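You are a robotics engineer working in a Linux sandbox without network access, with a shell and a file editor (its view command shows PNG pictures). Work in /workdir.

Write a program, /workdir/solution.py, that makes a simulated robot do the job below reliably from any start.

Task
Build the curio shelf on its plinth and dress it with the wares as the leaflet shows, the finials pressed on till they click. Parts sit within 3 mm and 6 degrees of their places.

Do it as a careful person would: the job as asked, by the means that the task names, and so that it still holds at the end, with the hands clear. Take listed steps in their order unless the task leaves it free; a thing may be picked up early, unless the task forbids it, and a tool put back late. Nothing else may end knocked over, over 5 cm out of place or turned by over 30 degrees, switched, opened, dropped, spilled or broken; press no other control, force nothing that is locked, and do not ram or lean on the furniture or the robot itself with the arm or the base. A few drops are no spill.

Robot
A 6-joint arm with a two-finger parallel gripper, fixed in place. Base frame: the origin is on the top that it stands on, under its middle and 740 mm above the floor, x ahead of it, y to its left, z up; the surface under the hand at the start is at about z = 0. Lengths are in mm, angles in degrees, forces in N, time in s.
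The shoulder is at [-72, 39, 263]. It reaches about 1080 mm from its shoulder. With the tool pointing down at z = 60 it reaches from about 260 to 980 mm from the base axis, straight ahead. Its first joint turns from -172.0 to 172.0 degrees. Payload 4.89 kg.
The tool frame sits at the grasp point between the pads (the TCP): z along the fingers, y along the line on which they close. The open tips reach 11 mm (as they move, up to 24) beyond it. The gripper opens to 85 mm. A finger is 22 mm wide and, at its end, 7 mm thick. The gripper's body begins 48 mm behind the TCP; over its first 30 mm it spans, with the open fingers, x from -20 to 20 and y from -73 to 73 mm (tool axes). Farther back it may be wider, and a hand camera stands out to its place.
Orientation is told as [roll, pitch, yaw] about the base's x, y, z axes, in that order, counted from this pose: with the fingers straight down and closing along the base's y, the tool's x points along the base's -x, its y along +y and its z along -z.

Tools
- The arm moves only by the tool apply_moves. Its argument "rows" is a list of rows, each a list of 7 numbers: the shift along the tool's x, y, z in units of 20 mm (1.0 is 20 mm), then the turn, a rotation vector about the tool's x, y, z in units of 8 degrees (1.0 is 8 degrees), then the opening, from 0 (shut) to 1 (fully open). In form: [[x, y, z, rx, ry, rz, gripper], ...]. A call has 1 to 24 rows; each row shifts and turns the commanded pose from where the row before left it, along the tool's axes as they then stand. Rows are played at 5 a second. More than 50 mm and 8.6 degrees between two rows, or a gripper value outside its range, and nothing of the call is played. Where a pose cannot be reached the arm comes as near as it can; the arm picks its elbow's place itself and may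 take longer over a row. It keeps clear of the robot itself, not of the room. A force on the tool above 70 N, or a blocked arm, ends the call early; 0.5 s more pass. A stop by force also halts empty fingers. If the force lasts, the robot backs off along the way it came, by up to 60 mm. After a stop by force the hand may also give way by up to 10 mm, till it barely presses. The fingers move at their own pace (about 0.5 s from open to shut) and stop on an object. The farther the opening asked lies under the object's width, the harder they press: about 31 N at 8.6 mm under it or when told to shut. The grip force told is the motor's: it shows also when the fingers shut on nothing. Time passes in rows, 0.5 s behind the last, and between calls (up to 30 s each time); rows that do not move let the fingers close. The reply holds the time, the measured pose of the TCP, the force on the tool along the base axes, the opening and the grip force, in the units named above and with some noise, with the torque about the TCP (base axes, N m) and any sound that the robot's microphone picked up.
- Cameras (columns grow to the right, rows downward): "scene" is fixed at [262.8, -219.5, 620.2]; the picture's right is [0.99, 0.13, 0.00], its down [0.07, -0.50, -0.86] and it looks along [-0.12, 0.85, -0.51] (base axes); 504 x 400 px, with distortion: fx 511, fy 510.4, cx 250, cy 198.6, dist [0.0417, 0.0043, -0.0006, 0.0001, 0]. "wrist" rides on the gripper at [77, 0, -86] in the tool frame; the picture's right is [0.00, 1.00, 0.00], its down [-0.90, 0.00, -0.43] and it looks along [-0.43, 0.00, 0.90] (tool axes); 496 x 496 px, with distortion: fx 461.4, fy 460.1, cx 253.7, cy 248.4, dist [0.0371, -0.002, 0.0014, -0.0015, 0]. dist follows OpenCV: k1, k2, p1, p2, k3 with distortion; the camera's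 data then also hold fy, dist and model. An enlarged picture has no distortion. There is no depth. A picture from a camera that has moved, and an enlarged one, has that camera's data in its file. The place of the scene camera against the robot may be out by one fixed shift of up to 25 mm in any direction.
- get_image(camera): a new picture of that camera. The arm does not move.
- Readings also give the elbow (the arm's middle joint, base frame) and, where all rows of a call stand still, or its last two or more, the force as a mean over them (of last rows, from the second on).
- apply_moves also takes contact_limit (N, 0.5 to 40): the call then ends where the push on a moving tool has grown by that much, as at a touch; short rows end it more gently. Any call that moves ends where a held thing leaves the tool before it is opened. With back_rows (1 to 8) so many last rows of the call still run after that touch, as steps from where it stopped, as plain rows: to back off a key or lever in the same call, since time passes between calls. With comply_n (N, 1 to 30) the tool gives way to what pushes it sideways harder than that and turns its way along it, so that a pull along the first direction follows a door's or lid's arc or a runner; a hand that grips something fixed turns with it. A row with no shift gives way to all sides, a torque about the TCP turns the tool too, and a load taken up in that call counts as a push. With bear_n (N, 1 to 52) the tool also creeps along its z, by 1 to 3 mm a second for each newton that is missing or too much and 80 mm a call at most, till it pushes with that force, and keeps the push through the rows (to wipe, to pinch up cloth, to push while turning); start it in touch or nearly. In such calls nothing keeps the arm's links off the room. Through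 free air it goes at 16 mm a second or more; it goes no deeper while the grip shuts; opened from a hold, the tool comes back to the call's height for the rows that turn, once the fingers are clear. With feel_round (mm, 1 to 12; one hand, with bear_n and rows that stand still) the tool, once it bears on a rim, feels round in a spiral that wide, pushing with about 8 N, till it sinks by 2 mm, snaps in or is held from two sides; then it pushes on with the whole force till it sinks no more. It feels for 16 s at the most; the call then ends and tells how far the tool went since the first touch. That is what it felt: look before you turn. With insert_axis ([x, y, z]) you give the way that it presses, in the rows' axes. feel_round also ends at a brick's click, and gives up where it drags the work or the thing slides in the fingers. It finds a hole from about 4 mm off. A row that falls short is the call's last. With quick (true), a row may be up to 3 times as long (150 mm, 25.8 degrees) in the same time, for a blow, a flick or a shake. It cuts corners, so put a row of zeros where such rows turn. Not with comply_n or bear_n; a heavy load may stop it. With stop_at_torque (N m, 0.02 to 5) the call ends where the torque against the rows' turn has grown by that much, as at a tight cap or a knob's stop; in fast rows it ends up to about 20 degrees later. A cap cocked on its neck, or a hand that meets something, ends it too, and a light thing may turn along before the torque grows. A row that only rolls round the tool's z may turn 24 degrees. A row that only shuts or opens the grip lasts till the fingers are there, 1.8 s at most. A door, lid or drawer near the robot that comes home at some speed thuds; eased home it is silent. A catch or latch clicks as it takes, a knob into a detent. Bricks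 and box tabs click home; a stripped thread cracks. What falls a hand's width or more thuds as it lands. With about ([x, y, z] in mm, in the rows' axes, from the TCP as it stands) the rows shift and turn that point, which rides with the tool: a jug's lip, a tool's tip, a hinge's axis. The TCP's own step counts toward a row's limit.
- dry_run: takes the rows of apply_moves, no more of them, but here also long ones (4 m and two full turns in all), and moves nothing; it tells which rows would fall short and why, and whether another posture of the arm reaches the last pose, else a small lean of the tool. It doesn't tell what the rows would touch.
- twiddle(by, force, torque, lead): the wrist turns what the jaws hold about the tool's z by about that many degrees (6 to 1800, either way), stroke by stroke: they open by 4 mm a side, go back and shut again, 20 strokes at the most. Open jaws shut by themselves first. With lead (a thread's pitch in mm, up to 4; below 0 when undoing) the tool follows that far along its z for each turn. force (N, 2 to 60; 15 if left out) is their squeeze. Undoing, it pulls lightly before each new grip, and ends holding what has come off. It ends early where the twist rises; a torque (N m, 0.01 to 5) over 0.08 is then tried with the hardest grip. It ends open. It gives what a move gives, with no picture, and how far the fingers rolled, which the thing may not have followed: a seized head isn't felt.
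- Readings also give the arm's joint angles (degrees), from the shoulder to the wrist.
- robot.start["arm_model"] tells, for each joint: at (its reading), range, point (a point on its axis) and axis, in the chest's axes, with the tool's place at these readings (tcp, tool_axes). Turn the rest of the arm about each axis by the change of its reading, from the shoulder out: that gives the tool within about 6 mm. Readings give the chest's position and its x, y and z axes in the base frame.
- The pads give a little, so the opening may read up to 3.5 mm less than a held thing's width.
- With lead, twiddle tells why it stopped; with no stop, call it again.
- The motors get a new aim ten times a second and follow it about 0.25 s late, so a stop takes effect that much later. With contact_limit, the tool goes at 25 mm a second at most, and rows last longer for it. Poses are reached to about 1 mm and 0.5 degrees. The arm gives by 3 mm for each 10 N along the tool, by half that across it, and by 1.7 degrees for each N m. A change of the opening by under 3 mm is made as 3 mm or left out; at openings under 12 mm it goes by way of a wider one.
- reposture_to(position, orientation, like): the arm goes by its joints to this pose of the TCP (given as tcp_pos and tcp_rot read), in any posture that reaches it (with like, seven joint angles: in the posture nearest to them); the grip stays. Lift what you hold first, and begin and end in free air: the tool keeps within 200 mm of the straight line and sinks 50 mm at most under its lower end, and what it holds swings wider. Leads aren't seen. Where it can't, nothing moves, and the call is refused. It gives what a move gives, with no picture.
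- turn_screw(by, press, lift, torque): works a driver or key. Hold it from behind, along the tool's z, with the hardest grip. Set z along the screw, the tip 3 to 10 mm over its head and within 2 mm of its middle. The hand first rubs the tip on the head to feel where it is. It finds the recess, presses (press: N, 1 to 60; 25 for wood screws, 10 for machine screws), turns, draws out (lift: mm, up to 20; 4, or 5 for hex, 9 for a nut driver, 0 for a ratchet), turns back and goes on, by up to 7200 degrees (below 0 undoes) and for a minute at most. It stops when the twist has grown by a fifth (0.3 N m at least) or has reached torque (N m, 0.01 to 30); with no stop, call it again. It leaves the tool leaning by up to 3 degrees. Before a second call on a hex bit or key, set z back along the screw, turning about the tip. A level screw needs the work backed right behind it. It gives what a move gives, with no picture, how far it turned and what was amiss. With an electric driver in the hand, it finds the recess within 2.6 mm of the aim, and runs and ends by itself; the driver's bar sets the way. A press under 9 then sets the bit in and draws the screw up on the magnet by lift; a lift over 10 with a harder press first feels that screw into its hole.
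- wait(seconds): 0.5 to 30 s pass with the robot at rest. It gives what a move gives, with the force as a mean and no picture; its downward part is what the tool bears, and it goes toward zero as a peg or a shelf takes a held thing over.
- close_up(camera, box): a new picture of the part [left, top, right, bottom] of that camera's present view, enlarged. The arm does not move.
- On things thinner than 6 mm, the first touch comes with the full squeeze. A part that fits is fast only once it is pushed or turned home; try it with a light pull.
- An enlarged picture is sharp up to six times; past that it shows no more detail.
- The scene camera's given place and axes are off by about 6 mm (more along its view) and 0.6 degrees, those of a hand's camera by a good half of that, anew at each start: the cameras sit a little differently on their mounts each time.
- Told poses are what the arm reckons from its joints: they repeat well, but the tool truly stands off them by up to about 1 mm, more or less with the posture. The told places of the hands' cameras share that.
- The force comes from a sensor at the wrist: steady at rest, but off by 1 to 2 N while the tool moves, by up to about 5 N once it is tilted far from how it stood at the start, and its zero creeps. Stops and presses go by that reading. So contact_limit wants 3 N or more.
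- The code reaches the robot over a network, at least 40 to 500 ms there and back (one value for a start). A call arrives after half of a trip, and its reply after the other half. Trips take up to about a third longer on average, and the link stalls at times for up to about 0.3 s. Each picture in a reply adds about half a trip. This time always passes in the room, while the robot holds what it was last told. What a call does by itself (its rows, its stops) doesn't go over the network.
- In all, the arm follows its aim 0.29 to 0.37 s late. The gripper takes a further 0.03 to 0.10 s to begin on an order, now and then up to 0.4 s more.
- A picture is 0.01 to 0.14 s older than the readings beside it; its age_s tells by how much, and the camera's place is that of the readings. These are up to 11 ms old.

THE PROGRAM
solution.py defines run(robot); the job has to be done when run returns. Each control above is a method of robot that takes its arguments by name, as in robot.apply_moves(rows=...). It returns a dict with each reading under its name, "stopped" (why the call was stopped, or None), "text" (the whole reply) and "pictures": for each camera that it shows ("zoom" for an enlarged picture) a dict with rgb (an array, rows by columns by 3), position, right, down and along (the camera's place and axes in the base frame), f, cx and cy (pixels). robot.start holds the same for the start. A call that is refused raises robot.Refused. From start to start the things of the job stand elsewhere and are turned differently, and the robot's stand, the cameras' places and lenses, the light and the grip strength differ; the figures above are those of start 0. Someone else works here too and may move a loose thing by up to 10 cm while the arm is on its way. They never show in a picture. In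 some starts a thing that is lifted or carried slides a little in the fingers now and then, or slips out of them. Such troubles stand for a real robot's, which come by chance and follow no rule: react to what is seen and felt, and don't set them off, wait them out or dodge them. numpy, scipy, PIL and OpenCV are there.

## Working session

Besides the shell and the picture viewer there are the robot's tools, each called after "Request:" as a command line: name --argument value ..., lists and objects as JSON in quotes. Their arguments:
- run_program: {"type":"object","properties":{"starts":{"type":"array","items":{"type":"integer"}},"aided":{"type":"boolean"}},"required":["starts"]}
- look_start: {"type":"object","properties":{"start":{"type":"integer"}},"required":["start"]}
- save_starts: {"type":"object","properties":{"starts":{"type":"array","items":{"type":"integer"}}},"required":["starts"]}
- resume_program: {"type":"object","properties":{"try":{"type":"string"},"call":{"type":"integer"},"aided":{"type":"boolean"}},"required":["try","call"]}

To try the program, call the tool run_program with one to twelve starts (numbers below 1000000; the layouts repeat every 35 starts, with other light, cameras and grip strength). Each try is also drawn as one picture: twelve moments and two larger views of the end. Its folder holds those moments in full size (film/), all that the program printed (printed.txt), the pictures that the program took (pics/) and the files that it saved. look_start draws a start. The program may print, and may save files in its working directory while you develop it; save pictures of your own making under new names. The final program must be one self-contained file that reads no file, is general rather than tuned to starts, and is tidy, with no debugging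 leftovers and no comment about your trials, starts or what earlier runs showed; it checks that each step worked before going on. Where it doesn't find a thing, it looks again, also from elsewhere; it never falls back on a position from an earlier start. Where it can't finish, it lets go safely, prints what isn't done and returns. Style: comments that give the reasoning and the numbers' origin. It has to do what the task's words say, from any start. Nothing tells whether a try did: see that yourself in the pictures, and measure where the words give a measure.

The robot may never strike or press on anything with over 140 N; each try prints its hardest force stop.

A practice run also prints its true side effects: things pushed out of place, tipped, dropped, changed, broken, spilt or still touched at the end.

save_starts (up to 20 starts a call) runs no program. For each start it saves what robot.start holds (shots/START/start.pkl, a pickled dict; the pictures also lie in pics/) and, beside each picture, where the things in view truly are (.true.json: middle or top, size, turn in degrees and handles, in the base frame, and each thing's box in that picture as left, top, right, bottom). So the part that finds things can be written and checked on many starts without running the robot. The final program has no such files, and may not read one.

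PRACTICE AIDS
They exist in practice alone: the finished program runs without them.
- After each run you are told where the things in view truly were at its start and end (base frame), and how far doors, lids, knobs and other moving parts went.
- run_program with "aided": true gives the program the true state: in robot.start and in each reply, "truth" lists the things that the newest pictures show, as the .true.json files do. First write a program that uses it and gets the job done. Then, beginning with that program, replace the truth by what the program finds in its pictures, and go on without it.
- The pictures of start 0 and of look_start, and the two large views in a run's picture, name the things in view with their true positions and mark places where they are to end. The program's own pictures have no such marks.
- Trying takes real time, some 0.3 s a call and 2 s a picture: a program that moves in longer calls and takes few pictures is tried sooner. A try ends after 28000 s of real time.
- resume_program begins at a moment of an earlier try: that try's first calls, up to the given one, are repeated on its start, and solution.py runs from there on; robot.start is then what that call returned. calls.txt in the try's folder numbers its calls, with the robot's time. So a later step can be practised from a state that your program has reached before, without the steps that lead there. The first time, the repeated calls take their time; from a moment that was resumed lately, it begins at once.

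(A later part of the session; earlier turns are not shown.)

```bash
cd /workdir/dev; wc -l a_shapes.py b_vision.py c_arm.py d_world.py e_job.py; cat d_world.py
```

```text
   385 a_shapes.py
   584 b_vision.py
   275 c_arm.py
   553 d_world.py
   807 e_job.py
  2604 total
# ------------------------------------------------------------------------------------------------
# The kit, and finding it on the table
# ------------------------------------------------------------------------------------------------

class Trouble(Exception):
    """A step can't go on as planned, but may be tried again."""


class DeadEnd(Exception):
    """The job can't be finished."""


class Part:
    """A part of the kit: where it is (None while unknown), and its place in the plinth's frame."""

    def __init__(self, name, shape, x=0, z=0):
        self.name, self.shape, self.place = name, shape, shift(x, 0, z)
        self.pose = self.last_seen = None
        self.stand = None       # an upright's place in the rack
        self.done, self.searches = False, 0
        self.refound = False    # whether it has been searched for and found, and not touched since

    def lose(self):
        self.last_seen, self.pose = carry(self.pose, self.shape.middle), None
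        self.done, self.searches = False, 0

    def least_merit(self):
        """How well the part has to fit a close picture to count as being where it is expected.

        A board that has been moved along its length, or a toppled finial, still fits by half.
        One that has been searched for may lie where it shows badly.
        """
        return GOOD_MERIT if self.refound else 0.55 if self.shape in WARES else 0.7


def leaflet_steps():
    """The parts in the leaflet's order; x runs to the right as one faces the name plate."""
    return [Part("left medium upright", MEDIUM, -120, 22),
            Part("middle medium upright", MEDIUM, 0, 22),
            Part("tallest upright", TALLEST, 120, 22),
            Part("red cup", RED_CUP, -60, 22 - RECESS_DEPTH),
            Part("vase", VASE, 62, 22 - RECESS_DEPTH),
            Part("long board", LONG_BOARD, -48, 82),
            Part("tall upright", TALL, -92, 92),
            Part("white cup", WHITE_CUP, -44, 92 - RECESS_DEPTH),
            Part("lower short upright", SHORT, 24, 92),
            Part("short board", SHORT_BOARD, 73, 132),
            Part("upper short upright", SHORT, 52, 142),
            Part("blue cup", BLUE_CUP, 88, 142 - RECESS_DEPTH),
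            Part("top board", TOP_BOARD, -20, 182),
            Part("left finial", FINIAL, -20 - PIN_X, 192),
            Part("right finial", FINIAL, -20 + PIN_X, 192),
            Part("teapot", TEAPOT, -20, 192 - RECESS_DEPTH),
            Part("lid", LID, -20, 192 - RECESS_DEPTH + LID_SEAT)]


GOOD_MERIT = 0.38
SHEET = Shape("dark", [block((-1300, 1300), (-1300, 1300), (-100, 0))])
SAG = 12        # about as far as a part may slide down between the pads at once


def merit(found):
    """One number for a fit. True ones reach 0.6 to 0.95; look-alikes mostly stay under 0.45."""
    return found.support * min(1, found.fill / 0.75) * min(1, found.seen / 40)


def distinct(shape, poses):
    """The poses, without those that lie in the same place as an earlier one."""
    middles = [carry(T, shape.middle) for T in poses]
    return [T for i, T in enumerate(poses)
            if all(np.linalg.norm(middles[i] - m) > 12 for m in middles[:i])]


def both_ways(shape, T):
    """T, and T turned end for end: a rough outline hardly tells which way round a thing lies."""
    middle = pose(carry(T, shape.middle))
    return [T] if is_spun(shape, T) else [T, middle @ turn(Z, 180) @ inverse(middle) @ T]


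def rival_poses(shape, T):
    """Poses that a distant picture can't tell from T."""
    if shape is TEAPOT:
        return [T @ turn(Z, yaw) for yaw in range(0, 360, 24)]
    return both_ways(shape, T)


class Clutter:
    """Whatever else stands about, as a map of cells that are taken up to one height."""

    CELL, CORNER, CELLS = 5, np.array([-1300, -1300]), 520

    def __init__(self, taken, height):
        self.away = distance_transform_edt(~taken) * self.CELL if taken.any() else taken + 1e3
        self.low, self.high = np.r_[self.CORNER, 0], np.r_[-self.CORNER, height]
        outlines = cv2.findContours(np.uint8(taken), cv2.RETR_EXTERNAL, cv2.CHAIN_APPROX_SIMPLE)[0]
        self.solids = [np.array([(*xy, z) for xy in outline[:, 0] * self.CELL + self.CORNER
                                 for z in (0, height)]) for outline in outlines]

    def depth(self, points):
        cells = ((points[:, :2] - self.CORNER) / self.CELL).round().astype(int)
        column, row = np.clip(cells, 0, self.CELLS - 1).T
        return -np.maximum(self.away[row, column], points[:, 2] - self.high[2])

    @classmethod
    def level(cls, views, images, z):
        return sum(view.level(image, z, cls.CORNER, cls.CELL, cls.CELLS)
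                   for view, image in zip(views, images))

    @classmethod
    def table_outline(cls, views):
        """The corners of the rectangle round the table top."""
        table = cls.level(views, [v.mask("table") for v in views], 0) > 0.6
        table = cv2.morphologyEx(table.astype(np.uint8), cv2.MORPH_OPEN, np.ones((7, 7)))
        outline = max(cv2.findContours(table, cv2.RETR_EXTERNAL, cv2.CHAIN_APPROX_SIMPLE)[0],
                      key=cv2.contourArea)
        return cv2.boxPoints(cv2.minAreaRect(outline)) * cls.CELL + cls.CORNER

    @classmethod
    def mapped(cls, views, known, outline):
        """Maps of unknown things. A cell is free from the height at which table shows in it."""
        unknown = [v.usable * v.apart_from(known) for v in views]
        table = [v.mask("table") * u for v, u in zip(views, unknown)]
        on_table = cv2.fillConvexPoly(np.zeros((cls.CELLS,) * 2, np.uint8),
                                      ((outline - cls.CORNER) / cls.CELL).astype(np.int32), 1)
        taken = (cls.level(views, unknown, 0) > 0.9) & (cv2.erode(on_table, np.ones((7, 7))) > 0)
        maps = []
        for z, height in ((0, 35), (30, 70), (65, 110)):
            taken &= cls.level(views, table, z) < 0.4
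            taken = cv2.morphologyEx(taken.astype(np.uint8), cv2.MORPH_OPEN, np.ones((3, 3))) > 0
            maps.append((cls(taken, height), np.eye(4)))
        return maps


def walls(outline):
    """What the arm keeps out of, round the table.

    The robot stands at a free corner, and walls run along the edges far from it. Furniture may
    stand beyond the other two; next to the robot, whose own links need the room, there is none.
    """
    wall = Shape("white", [block((10, 300), (-1500, 1500), (0, 1500))])
    furniture = Shape("dark", [block((150, 600), (450 * way, 1500 * way), (0, 1500))
                               for way in (1, -1)])
    for a, b in zip(outline, np.roll(outline, -1, axis=0)):
        out = unit((a + b) / 2 - outline.mean(0))
        yield wall if a @ out > 550 else furniture, turn(Z, heading(out)) @ shift(a @ out, 0, 0)


class Bench:
    """What is known of the table, and the moves and looks that keep it up to date."""

    def __init__(self, arm):
        self.arm, self.parts = arm, leaflet_steps()
        self.plinth = Part("plinth", PLINTH)
        self.rack = Part("rack", RACK)
        self.leaflet = Part("leaflet", LEAFLET)
        self.fixed, self.outline = [(STAND, np.eye(4))], None
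        self.clutter = [(Clutter(np.zeros((Clutter.CELLS,) * 2, bool), 0), np.eye(4))]
        self.held = self.grip = None        # the part in the hand, and its pose in the tool frame
        self.shaken = False                 # whether a fall may have upset other things
        self.shelf_lost = False             # whether there are signs that the plinth has been moved
        # The scene camera is aimed at the work.
        scene = arm.robot.start["pictures"]["scene"]
        eye, along = np.array(scene["position"]), np.array(scene["along"])
        self.bearing = heading(eye - along * eye[2] / along[2] - WAIST)

    def point(self, radius, z=0, turned=0):
        """A point so far from the robot towards the work, or at a bearing turned from that."""
        return carry(shift(*WAIST[:2], z) @ turn(Z, self.bearing + turned), radius * X)

    def things(self, *without):
        if self.held:
            self.held.pose = self.arm.tool @ self.grip
        everything = [self.plinth, self.rack, self.leaflet] + self.parts
        return [(p.shape, p.pose) for p in everything if p.pose is not None and p not in without]

    def obstacles(self, *without):
        return self.things(self.held, *without) + self.fixed + self.clutter

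    def loose(self):
        """The parts that lie on the table."""
        return [p for p in self.parts if p.pose is not None and p is not self.held
                and lowest(p.shape, p.pose) < 4]

    # ---- Getting about

    def hand(self):
        """The gap between the fingers, and points all over what they hold."""
        if self.held:
            return self.arm.gap, carry(self.grip, self.held.shape.skin)
        return self.arm.opening, NO_LOAD

    def room(self, poses):
        """The least room for the hand as it is now, with its load, at these poses."""
        gap, load = self.hand()
        return hand_clearance(poses, gap, self.obstacles(), load)

    def sight(self, part, T, tool):
        """The share of the part at pose T that other things leave in sight of the hand's camera."""
        points, eye = carry(T, part.shape.core[:40]), (tool @ MOUNT)[:3, 3]
        hidden = [shape.hides(carry(inverse(U), points), carry(inverse(U), eye), 0)
                  for shape, U in self.things(part)]
        return 1 - np.any(hidden, axis=0).mean()

    def clear_routes(self, start, goal, gap, load, obstacles):
        # Any loose part may have been moved since it was seen, so cross above the tallest of them.
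        tallest = max([10] + [p.shape.high[2] for p in self.loose() if p.shape not in UPRIGHTS])
        aloft = obstacles + [(SHEET, shift(0, 0, tallest - 8))]

        def room(poses):
            return hand_clearance(poses, gap, obstacles, load)

        def room_aloft(poses):
            """A load may sag in the fingers on the way."""
            sagged = [raised(T, -SAG) for T in poses[::2]] if len(load) else []
            return hand_clearance(poses + sagged, gap, aloft, load)
        return routes(start, goal, room, room_aloft)

    def has_way(self, T, gap, load, obstacles):
        """Whether a clear way leads from pose T to the free air high over the work."""
        above = hand_pose(self.point(550, 430), self.bearing)
        return any(self.clear_routes(T, above, gap, load, obstacles))

    def way_to(self, goal, then=()):
        """A clear path to goal, from where the arm can go on to the poses then; or None."""
        start, step = self.arm.aim, 30 if self.held else 45
        for A, B in self.clear_routes(start, goal, *self.hand(), self.obstacles()):
            over = sweep(A, B, step)
            if self.arm.reaches([A, *over[::-(len(over) // 8 + 1)][::-1], goal, *then]):
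                # The arm lags by a third of a second: a still row stops it cutting a corner.
                legs = line(start, A, step), over, line(B, goal, step)
                return [T for leg in legs for T in leg + leg[-1:]]
            dbg('dry run fails')
        return None

    def follow(self, path, **options):
        """Plays a path and returns why it stopped short, or None. A lost load is a Trouble."""
        gap = self.arm.gap
        stop = self.arm.play(path, **options)
        if stop: dbg('stop',stop[:90],self.arm.tool[:3,3],self.arm.force,self.arm.gap)
        if self.held and (self.arm.gap < gap - 4 or stop and "left" in stop):
            part = self.held
            self.arm.set_fingers(0)
            dbg('DROP',self.held.name,stop,self.arm.gap,(self.arm.tool@self.grip)[:3,3])
            if self.arm.gap > 3:        # a tapered part can slide a long way and still be held
                raise Trouble(f"the {part.name} slid in the fingers")
            self.held, self.shaken, part.pose = None, True, self.arm.tool @ self.grip
            part.lose()
            raise Trouble(f"the {part.name} slipped out of the fingers")
        return stop

    def move(self, goal, step, **options):
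        """Goes straight to goal, in rows of step mm, and settles there."""
        return self.follow(line(self.arm.aim, goal, step) + [goal], **options)

    def travel(self, goal, then=()):
        path = self.way_to(goal, then)
        if path is None:
            raise Trouble("there is no clear way for the arm")
        if self.follow(path):
            raise Trouble("the arm was stopped on its way")

    def face(self, point, distance, yaws=(0, 35, -35, 70, -70, 110, -110, 150, -150),
             leans=(0, -15, 15, -30, 30)):
        """Aims the camera at point, from the first free one of these directions (0 is outward)."""
        if not self.held and hand_clearance([self.arm.aim], FULL_GAP, self.obstacles()) > 20:
            self.arm.opening = FULL_GAP     # open fingers hide less of the picture's middle
        outward = heading(point - WAIST)
        for further, lean, yaw in itertools.product((0, 80), leans, yaws):
            T = look_pose(point, outward + yaw, distance + further, lean)
            if arm_at(T)[1] > 6 and self.room([T]) > 20:
                path = self.way_to(T)
                if path and not self.follow(path):
                    return True
        return False

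    # ---- Finding things

    def sweep_views(self, offsets, rings):
        """Pictures from high up, at these bearings from the work's, on (radius, lean) rings."""
        views = []
        for radius, lean in rings:
            # Right of -92 degrees the stand's post is in the forearm's way.
            bearings = np.unique(np.maximum(self.bearing + np.array(offsets), -92))
            if heading(self.arm.aim[:3, 3] - WAIST) > bearings.mean():
                bearings = bearings[::-1]
            for bearing in bearings:
                T = hand_pose(self.point(radius, 430, bearing - self.bearing), bearing, lean)
                path = self.way_to(T) if self.room([T]) > 20 else None
                if path and not self.follow(path):
                    views.append(self.arm.look())
        return views

    def first_sweep(self):
        return self.sweep_views((-50, -25, 0, 25, 50), ((500, 0), (430, 22)))

    def second_sweep(self):
        return self.sweep_views((-62, -37, -12, 12, 37, 62), ((680, 8), (480, 12)))

    def search(self, views, shape, rest, count=4):
        """Fits of a shape that rests on the table as in the pose rest, the best first."""
        if not views:
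            return []
        others = self.things()
        # From one yaw to the next the shape's ends move by about 9 mm.
        step = 360 if is_spun(shape, rest) else np.clip(500 / shape.radius, 3, 30)
        yaws = np.arange(0, 360, step)
        # The leaflet hides all behind it, so only its foot marks its place clearly.
        probe = LEAFLET_FOOT if shape is LEAFLET else shape
        likely = (T for T in candidates(views, probe, rest, self.point(600), 750, yaws, others)
                  if inside(self.outline, T[:3, 3]) > 0.2 * probe.radius - 5)
        fits = [fit(views, shape, U, on_level(U, 0.3, 0.1), others, 5 + shape.radius / 20)
                for T in itertools.islice(likely, count) for U in both_ways(probe, T)]
        return sorted(fits, key=merit, reverse=True)

    def inspect(self, part, T):
        """Takes a close picture of what seems to be the part at pose T, and fits it there."""
        if not self.face(carry(T, part.shape.middle), 220 + 0.5 * part.shape.radius):
            return Fit(T, 0.0, 0.0, 0.0)
        view = self.arm.look(part.shape, T)
        return max((fit([view], part.shape, U, on_level(U), self.things(part), 6)
                    for U in rival_poses(part.shape, T)), key=merit)

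    def find(self, part, views):
        """Looks for a part as the kit is laid out. A close picture has to agree."""
        fits = self.search(views, part.shape, usual_rest(part.shape))
        for T in distinct(part.shape, [f.pose for f in fits if merit(f) > 0.35])[:3]:
            close = self.inspect(part, T)
            dbg('find',part.name,T[:2,3].round(),'close',close.pose[:3,3],heading(close.pose[:3,0]),*close[1:])
            if merit(close) > GOOD_MERIT:
                part.pose = close.pose
                return

    def look_from_sides(self, point, distance, *enlarged):
        """Pictures of a point from four sides, or as many of them as the arm can get to."""
        yaws = np.array([-135, -45, 45, 135]) * (1 if posture(self.arm.aim)[5] > 0 else -1)
        return [self.arm.look(*enlarged) for yaw in yaws
                if self.face(point, distance, (yaw, yaw + 25, yaw - 25))]

    def can_rest(self, shape, T, others):
        """Whether a part can be at pose T: in nothing, and steady on the table or on something."""
        skin, core = carry(T, shape.skin), carry(T, shape.core)
        within = sum((s.depth(carry(inverse(U), core)) > 0).mean() for s, U in others
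                     if (shape, s) != (LID, TEAPOT))
        # Things of the same size and colour may stand about; they were there before.
        if within > 0.15 or (self.clutter[0][0].depth(core) >= 0).mean() > 0.6:
            return False
        # A ware has many ways to lie on the bare table; a flat part lies on a face.
        steady = shape not in BOARDS + UPRIGHTS or np.abs(T[2, :3]).max() > 0.98
        return (steady and abs(skin[:, 2].min()) < 4
                or clearance(skin, self.things() + self.clutter) < 4)

    def search_anyhow(self, views, shape, centre, radius, hints, others):
        """Fits of a shape in any pose near centre, the best first; hints are poses to try too."""
        if len(views) < 2:
            return []
        freedom, fits = (5, 5, 5, 10, 10, 10), []
        poses = tumbled(views, shape, centre, radius, others, self.clutter)
        # A round ware shows few edges when it stands on its foot or rim, and so scores low there.
        rests = [resting(shape, Y, tilt) for tilt in (0, tilts(shape)[0])]
        poses += [pose(carry(T, shape.middle) - carry(rest, shape.middle)) @ rest
                  for T in distinct(shape, poses)[:2] for rest in rests if is_spun(shape, rest)]
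        for T in hints + poses:
            found = fit(views, shape, T, freedom, others, 4)
            if 0.4 < merit(found) < 0.85:       # it may have settled on some of the edges only
                found = max(found, fit(views, shape, found.pose, freedom, others, 8), key=merit)
            dbg('  anyhow',carry(found.pose,shape.middle),found.pose[2,:3],*found[1:],self.can_rest(shape,found.pose,others))
            if merit(found) > 0.35 and self.can_rest(shape, found.pose, others):
                fits.append(found)
        # A pose that is mostly hidden may fit well by chance.
        return sorted(fits, key=lambda f: (0.4 - merit(f)) * np.sqrt(f.seen))

    def pick_out(self, part, views, spot, others):
        """The pose of a part that lies anyhow near a spot, from far views, then close; or None."""
        shape, fits = part.shape, []
        # What falls near its place, or near the rack, may well have dropped in.
        places = [T for T in (part.pose, self.plinth.pose @ part.place, part.stand)
                  if T is not None and (T is part.pose or plan_distance(T[:3, 3], spot) < 60)]
        hints = [raised(T, height) for T in places for height in (0, 8)]
        guesses = [f.pose for f in self.search_anyhow(views, shape, spot, 170, hints, others)]
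        for T in distinct(shape, guesses[:1] + places + distinct(shape, guesses)[1:3]):
            if all(merit(f) < 0.8 for f in fits):
                middle = carry(T, shape.middle)
                close = self.look_from_sides(middle, 230 + shape.radius, shape, T)
                dbg('close',part.name,middle,len(close))
                close += views if len(close) < 2 else []    # at the end of its reach
                likely = both_ways(shape, T) + hints
                fits += self.search_anyhow(close, shape, middle, 20, likely, others)[:1]
        found = max(fits, key=merit, default=None)
        if found is None or merit(found) < 0.58:
            return None
        dbg('FOUND',part.name,carry(found.pose,shape.middle),found.pose[2,:3],merit(found))
        return right_way_up(shape, levelled(shape, found.pose))

    def upset(self, parts, views):
        """Those of the parts that the views show not to be where they were."""
        def has_moved(p):
            found = fit(views, p.shape, p.pose, (2, 2, 2, 2, 2, 2), self.things(p), 3)
            moved = np.linalg.norm(carry(found.pose - p.pose, p.shape.middle))
            dbg('  check',p.name,moved,*found[1:])
            # From this far, woodwork that hasn't moved scores 0.7 and more, and wares 0.6.
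            least = 0.55 if p.shape.colour == "wood" else 0.4
            return found.seen > 100 and (merit(found) < least or moved > 5.5)
        # A finial that has clicked is fast.
        return [p for p in parts if not (p.done and p.shape is FINIAL) and has_moved(p)]

    def woodwork(self):
        """The plinth with the boards and uprights built on it, and the shape of them all."""
        wood = [self.plinth] + [p for p in self.parts if p.done and p.shape in BOARDS + UPRIGHTS]
        return wood, joined([(p.shape, p.place) for p in wood])

    def move_shelf(self, T):
        """Notes that the plinth, with all that stands on it, is at pose T."""
        change = T @ inverse(self.plinth.pose)
        for p in [self.plinth] + [p for p in self.parts if p.done]:
            p.pose = change @ p.pose

    def find_shelf(self):
        """Looks for the shelf round where it stood: someone may have moved it by up to 10 cm."""
        (wood, shape), T, self.shelf_lost = self.woodwork(), self.plinth.pose, False
        views = self.look_from_sides(carry(T, shape.middle), 480)
        if not views:
            return
        others = self.things(*wood, *(p for p in self.parts if p.done))
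        yaws = heading(T[:3, 0]) + np.arange(-60, 61, 3)
        likely = candidates(views, shape, np.eye(4), T[:3, 3], 130, yaws, others)
        found = max((fit(views, shape, U, on_level(U, 0.3, 0.1), others, 12)
                     for U in (T, *itertools.islice(likely, 4))), key=merit)
        dbg('SHELF',difference(T,found.pose),*found[1:])
        if merit(found) > 0.5:
            self.move_shelf(found.pose)

    def find_near(self, part, spot):
        """Looks for a part round a spot, and for any that its fall has upset there."""
        views = self.look_from_sides(spot * (1, 1, 0.5), 420)
        dbg('near',part.name,spot,len(views))
        if self.upset([self.plinth], views):
            self.find_shelf()
        near = [p for p in self.parts
                if self.shaken and p.pose is not None and plan_distance(p.pose[:3, 3], spot) < 250]
        doubtful, self.shaken = self.upset(near, views), False
        # A small shape may fit a piece of a larger one, but not the other way round.
        for p in sorted([part, *doubtful], key=lambda p: -p.shape.radius):
            # One that was only covered passes the test once the thing on it is known.
            if p is not part and not self.upset([p], views):
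                doubtful.remove(p)
            elif (T := self.pick_out(p, views, spot, self.things(*doubtful))) is not None:
                p.pose, p.done, p.refound = T, False, True
                doubtful = [other for other in doubtful if other is not p]
        for p in self.upset(doubtful, views):
            dbg('UPSET',p.name)
            p.lose()
        return part.pose is not None

    def find_again(self, part):
        """Looks for a lost part round where it was last seen, then all over the table."""
        part.searches += 1
        if part.last_seen is not None and self.find_near(part, part.last_seen):
            return
        shape, views = part.shape, self.first_sweep() + self.second_sweep()
        fits = [found for tilt in (0, tilts(shape)[0])
                for found in self.search(views, shape, resting(shape, Y, tilt), 8)
                if merit(found) > 0.3 and self.can_rest(shape, found.pose, self.things())]
        for T in distinct(shape, [f.pose for f in sorted(fits, key=merit, reverse=True)])[:3]:
            if self.find_near(part, carry(T, shape.middle)):
                return

    def find_kit(self, views):
        """Finds what hasn't been found yet, the large things first: they then mask the pictures."""
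        fixtures = (self.plinth, PLINTH), (self.leaflet, LEAFLET), (self.rack, FULL_RACK)
        for thing, shape in fixtures:
            if thing.pose is None:
                fits = self.search(views, shape, np.eye(4), 6)
                dbg('find',shape.colour,[round(float(merit(f)),2) for f in fits[:3]])
                if not fits or merit(fits[0]) < 0.42:
                    return False
                thing.pose = fits[0].pose
        if not self.arm.optics.calibrated:
            self.fill_rack()
            self.study_plinth()
            for thing, shape in fixtures[1:]:
                T = flat(thing.pose)
                thing.pose = fit(views, shape, T, on_level(T, 0.1, 0.03), (), 8).pose
            self.fill_rack()
        for part in sorted(self.parts, key=lambda p: -p.shape.radius):
            if part.pose is None:
                self.find(part, views)
        return all(p.pose is not None for p in self.parts)

    def fill_rack(self):
        uprights = [p for p in self.parts if p.shape in UPRIGHTS]
        for shape, T in zip(RACK_ORDER, RACK_PLACES):
            part = next(p for p in uprights if p.shape is shape)
            part.pose = part.stand = self.rack.pose @ T
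            uprights.remove(part)

    def survey(self):
        """The first look round: the table and its walls, the kit, and what else stands there."""
        arm = self.arm
        # An arm that starts beyond the post has to swing clear of it before it draws in.
        start = posture(arm.aim)
        if start[0] < np.radians(-105):
            arm.play(sweep(arm.aim, from_posture(np.r_[np.radians(-100), start[1:]]), 45))
        views = self.first_sweep() or [arm.look()]
        arm.optics.learn_table(views, self.point(450))
        self.outline = Clutter.table_outline(views)
        self.fixed += walls(self.outline)
        dbg('table',self.outline.round().tolist(),[T[:2,3].round().tolist() for s,T in self.fixed[1:]])
        if not self.find_kit(views):
            views += self.second_sweep()
            self.find_kit(views)
        if not arm.optics.calibrated:
            raise DeadEnd("the plinth, the rack or the leaflet is not to be seen")
        for part in self.parts:
            if part.pose is None:
                self.find_again(part)
        self.clutter = Clutter.mapped(views, self.things(), self.outline)

    def study_plinth(self):
        """Looks at the plinth from all sides, to calibrate the camera and find the name plate."""
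        T = self.plinth.pose
        along = heading(T[:3, 0]) - heading(T[:3, 3] - WAIST)
        yaws = sorted((along + k * 90 + 180) % 360 - 180 for k in range(4))
        views = [self.arm.look() for yaw, distance in zip(yaws, (300, 230, 300, 230))
                 if self.face(carry(T, 22 * Z), distance, (yaw, yaw + 20, yaw - 20))]
        T = calibrate(self.arm.optics, views, PLINTH, T, self.things(self.plinth))

        def plate(U):
            """How much less red the pictures are where the plate would be: it is brass."""
            points = carry(U, NAME_PLATE)
            shown = [1 - v.sample(v.mask("wood"), v.project(points)[0]).mean() for v in views
                     if carry(inverse(U), v.camera[:3, 3])[1] < -90]
            return np.mean(shown) if shown else 0.5
        dbg('mount',difference(np.eye(4),self.arm.optics.mount_error),'plate',plate(T),plate(T@turn(Z,180)),len(views),'offset',self.arm.offset)
        T = max(T, T @ turn(Z, 180), key=plate)
        self.plinth.pose = fit(views, PLINTH, T, on_level(T), self.things(self.plinth), 2).pose

    def free_spots(self, part):
        """Bare places in easy reach where the part could be put down: roomy ones near it first."""
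        scored, obstacles = [], self.obstacles(part)
        for turned, radius in itertools.product(range(-60, 61, 4), range(380, 760, 30)):
            spot = self.point(radius, 0, max(turned, -80 - self.bearing))
            edge = inside(self.outline, spot)
            # Past 120 mm round the part even a leaning hand has no use for more room.
            reach = 80 + part.shape.radius
            room = min(edge, reach + clearance(np.array([[*spot[:2], 5, reach]]), obstacles))
            if room > min(part.shape.radius, 30) + 20 and edge > part.shape.radius + 40:
                scored.append((0.05 * np.linalg.norm(spot - part.pose[:3, 3]) - room, spot))
        spots = []
        for _, spot in sorted(scored, key=lambda pair: pair[0]):
            if all(np.linalg.norm(spot - other) > 80 for other in spots):
                spots.append(spot)
        return spots[:5]
```

```bash
cd /workdir/dev; cat t76.py; cat build.sh; cat final.py; ls /workdir
```

```text
from dv import *
import glob,re
def setup(run):
    R=Replay(run); j=job_at(run,0); tr=open(R.d+'/trace.txt').read(); c=int(re.findall(r'\[(\d+)\] find print',tr)[-1])
    R.op.calibrated=False; me=R.op.mount_error; R.op.mount_error=np.eye(4)
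    views=[R.view(i) for i,(n,k,r) in enumerate(R.L) if n=='get_image' and 1<i<=c]
    old=j.leaflet.pose; j.leaflet.pose=j.rack.pose=None
    for p in j.parts: p.pose=None
    return R,j,views,old
if __name__=='__main__':
  for d in sorted(sum((glob.glob(f'/workdir/runs/{a}*') for a in sys.argv[1:]),[])):
    run=os.path.basename(d); R,j,views,old=setup(run)
    fits=j.search(views,LEAFLET,np.eye(4),6)
    print(run[-3:],len(views),'old',old[:2,3].round(),round(heading(old[:3,1])),*['| %s %d s%.2f f%.2f %d pl%s'%(f.pose[:2,3].round(),heading(f.pose[:3,1]),f.support,f.fill,f.seen,carry(inverse(f.pose),j.plinth.pose[:3,3])[:2].round()) for f in fits[:3]],flush=True)
#!/bin/bash
# build.sh file... : dev build with the logging wrapper
cd /workdir/dev; cat a_shapes.py b_vision.py c_arm.py "$@" wrap.py > ../solution.py; python3 -m py_compile ../solution.py
"""final.py : the deliverable, without the practice hooks"""
import re
parts=[]
for f in ('a_shapes.py','b_vision.py','c_arm.py','d_world.py','e_job.py'):
    lines=[l.rstrip() for l in open(f).read().split('\n') if not re.search(r'\bdbg(fit|snap)?\(',l)]
    parts.append('\n'.join(lines).strip('\n'))
s=re.sub(r'\n{4,}','\n\n\n','\n\n\n'.join(parts))+'\n'
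open('../solution.py','w').write(s); compile(s,'solution.py','exec')
print(len(s.split('\n')),'lines;',sum(len(l)>100 for l in s.split('\n')),'over 100;',sum(len(l)>110 for l in s.split('\n')),'over 110')
__pycache__
dev
dev_bak_031
dev_bak_039
dev_bak_041
dev_bak_043
dev_bak_049
dev_bak_054
dev_old1
pics
runs
shots
solution.py
start0
tab.py
tab2.py
v
```

```bash
cd /workdir/dev; cat a_shapes.py
```

```text
"""Builds the curio shelf on its plinth and dresses it, in the order of the leaflet.

The hand camera finds every part by fitting a model of its edges to pictures: on the table, in
the fingers and in its place. Lengths are in mm, angles in degrees, forces in N.
"""
import contextlib
import copy
import functools
import itertools
from collections import namedtuple

import cv2
import numpy as np
from numpy.linalg import inv as inverse
from scipy.linalg import eigh
from scipy.ndimage import distance_transform_edt
from scipy.spatial import ConvexHull
from scipy.spatial.distance import cdist
from scipy.spatial.transform import Rotation

# ------------------------------------------------------------------------------------------------
# Poses (4 x 4 matrices)
# ------------------------------------------------------------------------------------------------

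X, Y, Z = np.eye(3)


def unit(v):
    return v / np.maximum(np.linalg.norm(v, axis=-1, keepdims=True), 1e-9)


def cross(u, v):
    """As np.cross for two single vectors, and many times as fast."""
    return np.array([u[1] * v[2] - u[2] * v[1], u[2] * v[0] - u[0] * v[2],
                     u[0] * v[1] - u[1] * v[0]])


def pose(position=(0, 0, 0), axes=np.eye(3)):
    T = np.eye(4)
    T[:3, :3], T[:3, 3] = axes, position
    return T


def shift(x, y, z):
    return pose((x, y, z))


def turn(axis, degrees=1.0):
    """A turn about the origin by the rotation vector axis * degrees."""
    return pose(axes=cv2.Rodrigues(np.radians(np.asarray(axis, float) * degrees))[0])


def carry(T, points):
    return np.asarray(points, float) @ T[:3, :3].T + T[:3, 3]


def turn_vector(T):
    return Rotation.from_matrix(T[:3, :3]).as_rotvec(degrees=True)


def nudged(T, change):
    """T shifted by change[:3] and turned by change[3:], both along its own axes."""
    return T @ shift(*change[:3]) @ turn(change[3:])


def difference(A, B):
    """The change with which nudged(A, change) is B."""
    D = inverse(A) @ B
    return np.r_[D[:3, 3], turn_vector(D)]


def heading(v):
    return np.degrees(np.arctan2(v[1], v[0]))


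def flat(T, z=0.0):
    """T set level, at height z."""
    return shift(T[0, 3], T[1, 3], z) @ turn(Z, heading(T[:3, 0]))


def angle_between(u, v):
    return np.degrees(np.arccos(np.clip(unit(u) @ unit(v), -1, 1)))


def apart(A, B):
    return np.linalg.norm(A[:3, 3] - B[:3, 3])


def plan_distance(a, b):
    """How far two points lie apart, seen from above."""
    return np.hypot(*(a - b)[:2])


def inside(outline, point):
    """How far a point lies within an outline, seen from above."""
    return cv2.pointPolygonTest(outline.astype(np.float32), np.asarray(point)[:2].tolist(), True)


# ------------------------------------------------------------------------------------------------
# Shapes of the parts (sizes measured in close pictures of the kit)
# ------------------------------------------------------------------------------------------------

SMOOTH, CREASE, RIM = 0, 1, 2       # an edge shows only in outline / always / as the rim of a hole


def block(xs, ys, zs):
    return np.array(list(itertools.product(xs, ys, zs)), float)


def ring(radius, z, count=32):
    a = np.arange(count) * 2 * np.pi / count
    return np.column_stack([radius * np.cos(a), radius * np.sin(a), np.full(count, float(z))])


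def turned(*profile):
    """A convex solid of revolution about z, from (radius, z) pairs."""
    return np.vstack([ring(r, z) for r, z in profile])


def tube(*stations):
    """A chain of convex pieces along (x, z, radius) stations in the plane y = 0."""
    S = np.array(stations, float)
    along = unit(np.gradient(S[:, :2], axis=0))
    rings = [np.array([x, 0, z]) + ring(r, 0, 12)[:, :2] @ np.array([[-dz, 0, dx], [0, 1, 0]])
             for (x, z, r), (dx, dz) in zip(S, along)]
    return [np.vstack(pair) for pair in zip(rings, rings[1:])]


def surface_points(solid, spacing):
    """Points all over a convex solid's faces, about spacing mm apart."""
    points = [solid]
    for a, b, c in solid[ConvexHull(solid).simplices]:
        count = int(max(map(np.linalg.norm, (b - a, c - a, c - b))) * 1.5 / spacing) + 2
        s, t = np.mgrid[0:1:count * 1j, 0:1:count * 1j].reshape(2, -1, 1)
        points.append((a + s * (b - a) + t * (c - a))[(s + t)[:, 0] < 1.001])
    points = np.vstack(points)
    return points[np.unique((points / spacing).round(), axis=0, return_index=True)[1]]


class Shape:
    """A union of convex solids, with the rims of its holes given as (polygon, face normal).

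    It keeps points along all edges, about 3 mm apart, which are what is fitted to pictures.
    """

    def __init__(self, colour, solids, rims=()):
        self.colour, self.solids, self.rims = colour, solids, list(rims)
        self.round = all(np.allclose(s.mean(0)[:2], 0) and len(s) % 32 == 0 for s in solids)
        hulls = [ConvexHull(s) for s in solids]
        self.planes = [np.unique(h.equations.round(5), axis=0) for h in hulls]
        self.corners = np.vstack(solids)
        self.low, self.high = self.corners.min(0), self.corners.max(0)
        self.middle = (self.low + self.high) / 2
        self.radius = np.linalg.norm(self.corners - self.middle, axis=1).max()

        rows = []
        for index, hull in enumerate(hulls):
            own = np.vstack([self._edge_points(*edge) for edge in self._hull_edges(hull)])
            others = self.planes[:index] + self.planes[index + 1:]
            rows.append(own[self.depth(own[:, :3], others) < -0.05])    # seams are no edges
        for polygon, normal in self.rims:
            for a, b in zip(polygon, np.roll(polygon, -1, axis=0)):
                away = unit((a + b) / 2 - polygon.mean(0))
                rows.append(self._edge_points(a, b, normal, normal, away, RIM))
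        rows = np.vstack(rows)
        self.point, self.step, self.face1, self.face2, self.inward = np.split(rows[:, :15], 5, 1)
        self.kind = rows[:, 15].astype(int)

        # Points well inside, for colour checks.
        inside = np.random.default_rng(0).uniform(self.low, self.high, (4000, 3))
        self.core = inside[self.depth(inside) > 1.5][:150]

    def skin(self):
        return np.vstack([surface_points(solid, 8) for solid in self.solids])

    @staticmethod
    def _hull_edges(hull):
        for i, (corners, neighbours) in enumerate(zip(hull.simplices, hull.neighbors)):
            for opposite, j in enumerate(neighbours):
                n1, n2 = hull.equations[i, :3], hull.equations[j, :3]
                if i < j and n1 @ n2 < 0.9999:
                    a, b = hull.points[np.delete(corners, opposite)]
                    # Faces under 55 degrees apart (chamfers) are shaded too much alike to show.
                    yield a, b, n1, n2, -unit(n1 + n2), CREASE if n1 @ n2 < 0.57 else SMOOTH

    @staticmethod
    def _edge_points(a, b, face1, face2, inward, kind):
        count = max(1, round(np.linalg.norm(b - a) / 3))
        points = a + (np.arange(count)[:, None] + 0.5) / count * (b - a)
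        rest = np.r_[(b - a) / count, face1, face2, inward, kind]
        return np.column_stack([points, np.tile(rest, (count, 1))])

    def depth(self, points, planes=None):
        """How far points lie inside the shape; negative outside."""
        depth = np.full(len(points), -np.inf)
        for p in self.planes if planes is None else planes:
            depth = np.maximum(depth, -(p[:, :3] @ points.T + p[:, 3:]).max(0))
        return depth

    def edges_towards(self, eye):
        """Indices of the edge points that show from the eye, and a flag for each on the outline."""
        to_eye = unit(eye - self.point)
        facing1, facing2 = (to_eye * self.face1).sum(1), (to_eye * self.face2).sum(1)
        outline = (facing1 > 0) != (facing2 > 0)
        inner = (self.kind != SMOOTH) & (np.minimum(facing1, facing2) > 0.04)
        index = np.flatnonzero(outline | inner)
        return index[~self.hides(self.point[index], eye, -0.2)], outline

    def hides(self, points, eye, grow):
        """Which points the shape, grown by so many mm, hides from the eye."""
        hidden = np.zeros(len(points), bool)
        rays = eye - points
        t = np.clip(((self.middle - points) * rays).sum(1) / (rays ** 2).sum(1), 0, 1)
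        near = np.linalg.norm(points + t[:, None] * rays - self.middle, axis=1) < self.radius + 5
        if near.any():
            for p in self.planes:
                height = points[near] @ p[:, :3].T + p[:, 3] - grow
                rate = rays[near] @ p[:, :3].T
                t = -height / np.where(np.abs(rate) < 1e-9, 1e-9, rate)
                enters = np.where(rate < -1e-9, t, 0).max(1)
                leaves = np.where(rate >= -1e-9, t, 1).min(1)
                hidden[near] |= np.maximum(enters, 0) < np.minimum(leaves, 1)
        return hidden


def joined(pieces):
    """One wooden shape from (shape, pose) pairs."""
    return Shape("wood", [carry(T, solid) for shape, T in pieces for solid in shape.solids],
                 [(carry(T, rim), T[:3, :3] @ normal)
                  for shape, T in pieces for rim, normal in shape.rims])


def slot(x, z, normal=Z):
    """The rim of an 8.8 x 28.8 mm slot: 0.4 mm of play round a tenon."""
    corners = [(-4.4, -14.4), (4.4, -14.4), (4.4, 14.4), (-4.4, 14.4)]
    return np.array([(x + dx, y, z) for dx, y in corners]), normal


def recess(x, z, radius):
    return ring(radius, z) + x * X, Z


def upright(height, windows, radius):
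    """Origin in the middle of the lower shoulder; a chamfered 9 mm tenon at either end."""
    def tenon(shoulder, way):
        return np.vstack([block((-4, 4), (-14, 14), (shoulder, shoulder + 7.5 * way)),
                          block((-2.5, 2.5), (-12.5, 12.5), (shoulder + 9 * way,))])
    rims = [(ring(radius, 0)[:, [2, 0, 1]] + (5 * side, 0, z), side * X)
            for z in windows for side in (-1, 1)]
    body = block((-5, 5), (-29, 29), (0, height))
    return Shape("wood", [body, tenon(0, -1), tenon(height, 1)], rims)


def board(length, slots, recess_x, recess_radius=17, extras=()):
    """Origin in the middle of the underside."""
    rims = [slot(x, 10) for x in slots] + [slot(x, 0, -Z) for x in slots]
    body = block((-length / 2, length / 2), (-29, 29), (0, 10))
    return Shape("wood", [body, *extras], rims + [recess(recess_x, 10, recess_radius)])


def cup(colour):
    bowl = turned((12.3, 0), (17.3, 4.2), (20.6, 9), (22.1, 15), (22.5, 24))
    lip = turned((22.5, 23.5), (24, 25.8), (23.6, 27.3), (22.5, 28))
    return Shape(colour, [bowl, lip], [(ring(20.8, 28), Z), (ring(12.3, 0), -Z)])


PIN_X = 90              # the top board's pins for the finials
PIN_HEIGHT = 8
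RECESS_DEPTH = 2.5
LID_SEAT = 40.5           # the lid's foot above the teapot's
PLINTH = Shape("wood", [block((-145, 145), (-42, 42), (1.3, 22))],
               [slot(x, 22) for x in (-120, 0, 120)] + [recess(x, 22, 17) for x in (-60, 62)])
NAME_PLATE = block(np.arange(-18, 19, 4), (-42,), (8, 11, 14))      # on the front, at -y
SHORT, MEDIUM = upright(40, [20], 12), upright(60, [30], 18.5)
TALL, TALLEST = upright(90, [25, 65], 16), upright(110, [30.7, 79.3], 16.2)
LONG_BOARD = board(180, (-72, -44, 48, 72), 4)
SHORT_BOARD = board(130, (-49, -21, 47), 15)
TOP_BOARD = board(224, (-72, 72), 0, 22.5, [solid * (side, 1, 1) for side in (-1, 1) for solid in (
    np.vstack([block((102.5, 112), (-29, 29), (10,)), block((109, 112), (-29, 29), (18,))]),
    turned((3, 10), (3, 9 + PIN_HEIGHT), (2, 10 + PIN_HEIGHT)) + PIN_X * X)])
RED_CUP, WHITE_CUP, BLUE_CUP = cup("red"), cup("white"), cup("blue")
VASE = Shape("celadon", [
    turned((13.9, 0), (22, 30.2), (24.1, 48.3), (19.3, 61.2), (8.7, 68.4)),
    turned((8.7, 66), (8.9, 76.4)), turned((8.9, 76.4), (12, 80.2), (10.7, 81.5))],
    [(ring(8.9, 68.4), Z), (ring(10.7, 81.5), Z)])
TEAPOT = Shape("wood", [
    turned((19.8, 0), (26.3, 6), (30.7, 15), (31.9, 23), (30.7, 32), (27, 41), (21.6, 46.5)),
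    *tube((-26.6, 38.7, 5.5), (-36, 43, 4.8), (-43.7, 41.3, 4.3), (-47.7, 33.6, 4),
          (-46.6, 24.2, 3.9), (-40.6, 16.5, 4), (-30.2, 13.1, 5.2)),
    *tube((26.4, 26.8, 13.7), (27.9, 33.3, 11.5), (31.7, 41.4, 7), (35.6, 47.5, 3.6))],
    [(ring(15, 46.5), Z), (ring(17.7, 48.6), Z)])
LID = Shape("wood", [
    turned((13.6, 0), (13.6, 5)), turned((17.3, 5), (17.8, 6.3), (17.3, 8), (10, 12), (3, 14)),
    turned((2.7, 14), (4.7, 18), (4.9, 21), (3.6, 24.5), (1.5, 26.3))])
FINIAL = Shape("brass", [
    turned((7.5, 0), (7.5, 9), (4.8, 11.7)),
    turned((4.8, 11.7), (7.3, 15.8), (7.5, 18), (4.1, 22), (1, 23))],
    [(ring(3.2, 0), -Z)])
LEAFLET = Shape("print", [np.vstack([block((-210, 210), (0, 183), (0,)),      # it leans back
                                     block((-210, 210), (143,), (270,))])])
LEAFLET_FOOT = Shape("print", [block((-210, 210), (0, 40), (0, 4))])

# The rack holds the uprights 32 mm apart, in this order, with their shoulders 18 mm up.
RACK_ORDER = (TALLEST, TALL, MEDIUM, SHORT, MEDIUM, SHORT)
RACK_PLACES = [shift(32 * i - 80, 0, 18) for i in range(6)]
RACK = Shape("pine", [block((-96, 96), (-33, 33), (0, 18))])
FULL_RACK = joined(list(zip(RACK_ORDER, RACK_PLACES)))

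BOARDS = (LONG_BOARD, SHORT_BOARD, TOP_BOARD)
UPRIGHTS = (SHORT, MEDIUM, TALL, TALLEST)
CUPS = (RED_CUP, WHITE_CUP, BLUE_CUP)
WARES = (*CUPS, VASE, TEAPOT, LID)


def lowest(shape, T):
    return carry(T, shape.corners)[:, 2].min()


def resting(shape, axis, degrees):
    """The pose of a shape that lies on the table over the origin, tipped over so far."""
    T = turn(axis, degrees) @ shift(*-shape.middle)
    return shift(0, 0, -lowest(shape, T)) @ T


def tilts(shape):
    """The tilt at which a fallen part comes to lie, and one from which it rolls upright by itself.

    Both follow from its outline and its middle of weight.
    """
    return ((90, 0) if shape in (*UPRIGHTS, FINIAL) else (79, 0) if shape is VASE
            else (128, 45) if shape is LID else (180, 96) if shape in CUPS else (180, 76))


def levelled(shape, T):
    """T set quite level, and down on the table, if it is so within the errors of measuring."""
    axis = max(T[:3, :3].T[2 if shape.round else 0:], key=lambda v: abs(v[2]))
    axis, middle = axis * np.sign(axis[2]), pose(carry(T, shape.middle))
    if angle_between(axis, Z) < np.degrees((3 if shape in CUPS else 1.5) / shape.radius):
        T = middle @ turn(unit(cross(axis, Z)), angle_between(axis, Z)) @ inverse(middle) @ T
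    height = lowest(shape, T)
    return shift(0, 0, -height) @ T if height < 2 else T


def usual_rest(shape):
    """How a part is laid out with the kit."""
    return resting(shape, Y, 90) if shape is FINIAL else np.eye(4)


def tilt_of(shape, T):
    """The axis, in the shape's frame, about which it is tipped over at pose T, and the angle."""
    axis = cross(T[2, :3], Z)
    if not shape.round or np.linalg.norm(axis) < 0.05:
        axis = Y if axis[1] >= 0 else -Y
    return unit(axis), angle_between(T[2, :3], Z)


def right_way_up(shape, T):
    """An upright is the same either way up: the end that lies higher counts as its top."""
    middle = pose(shape.middle)
    return T @ middle @ turn(Y, 180) @ inverse(middle) if shape in UPRIGHTS and T[2, 2] < 0 else T


def is_upright(T):
    return T[2, 2] > 0.95


def is_spun(shape, T):
    """Whether the shape at pose T looks the same however it is turned about the vertical."""
    return shape.round and abs(T[2, 2]) > 0.95


def like_poses(shape, T):
    """The poses in which the shape looks just as it does at T."""
    step = 20 if shape.round else 180 if shape in UPRIGHTS or shape is TOP_BOARD else 360
    return [T @ turn(Z, yaw) for yaw in range(0, 360, step)]


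def nearest_like(shape, T, near):
    """Of the poses in which the shape looks as it does at T, the one turned least from near."""
    if shape.round:
        axis = unit(cross(near[:3, 2], T[:3, 2]))
        return pose(T[:3, 3], (turn(axis, angle_between(near[:3, 2], T[:3, 2])) @ near)[:3, :3])
    return min(like_poses(shape, T), key=lambda U: np.linalg.norm(difference(near, U)[3:]))
```

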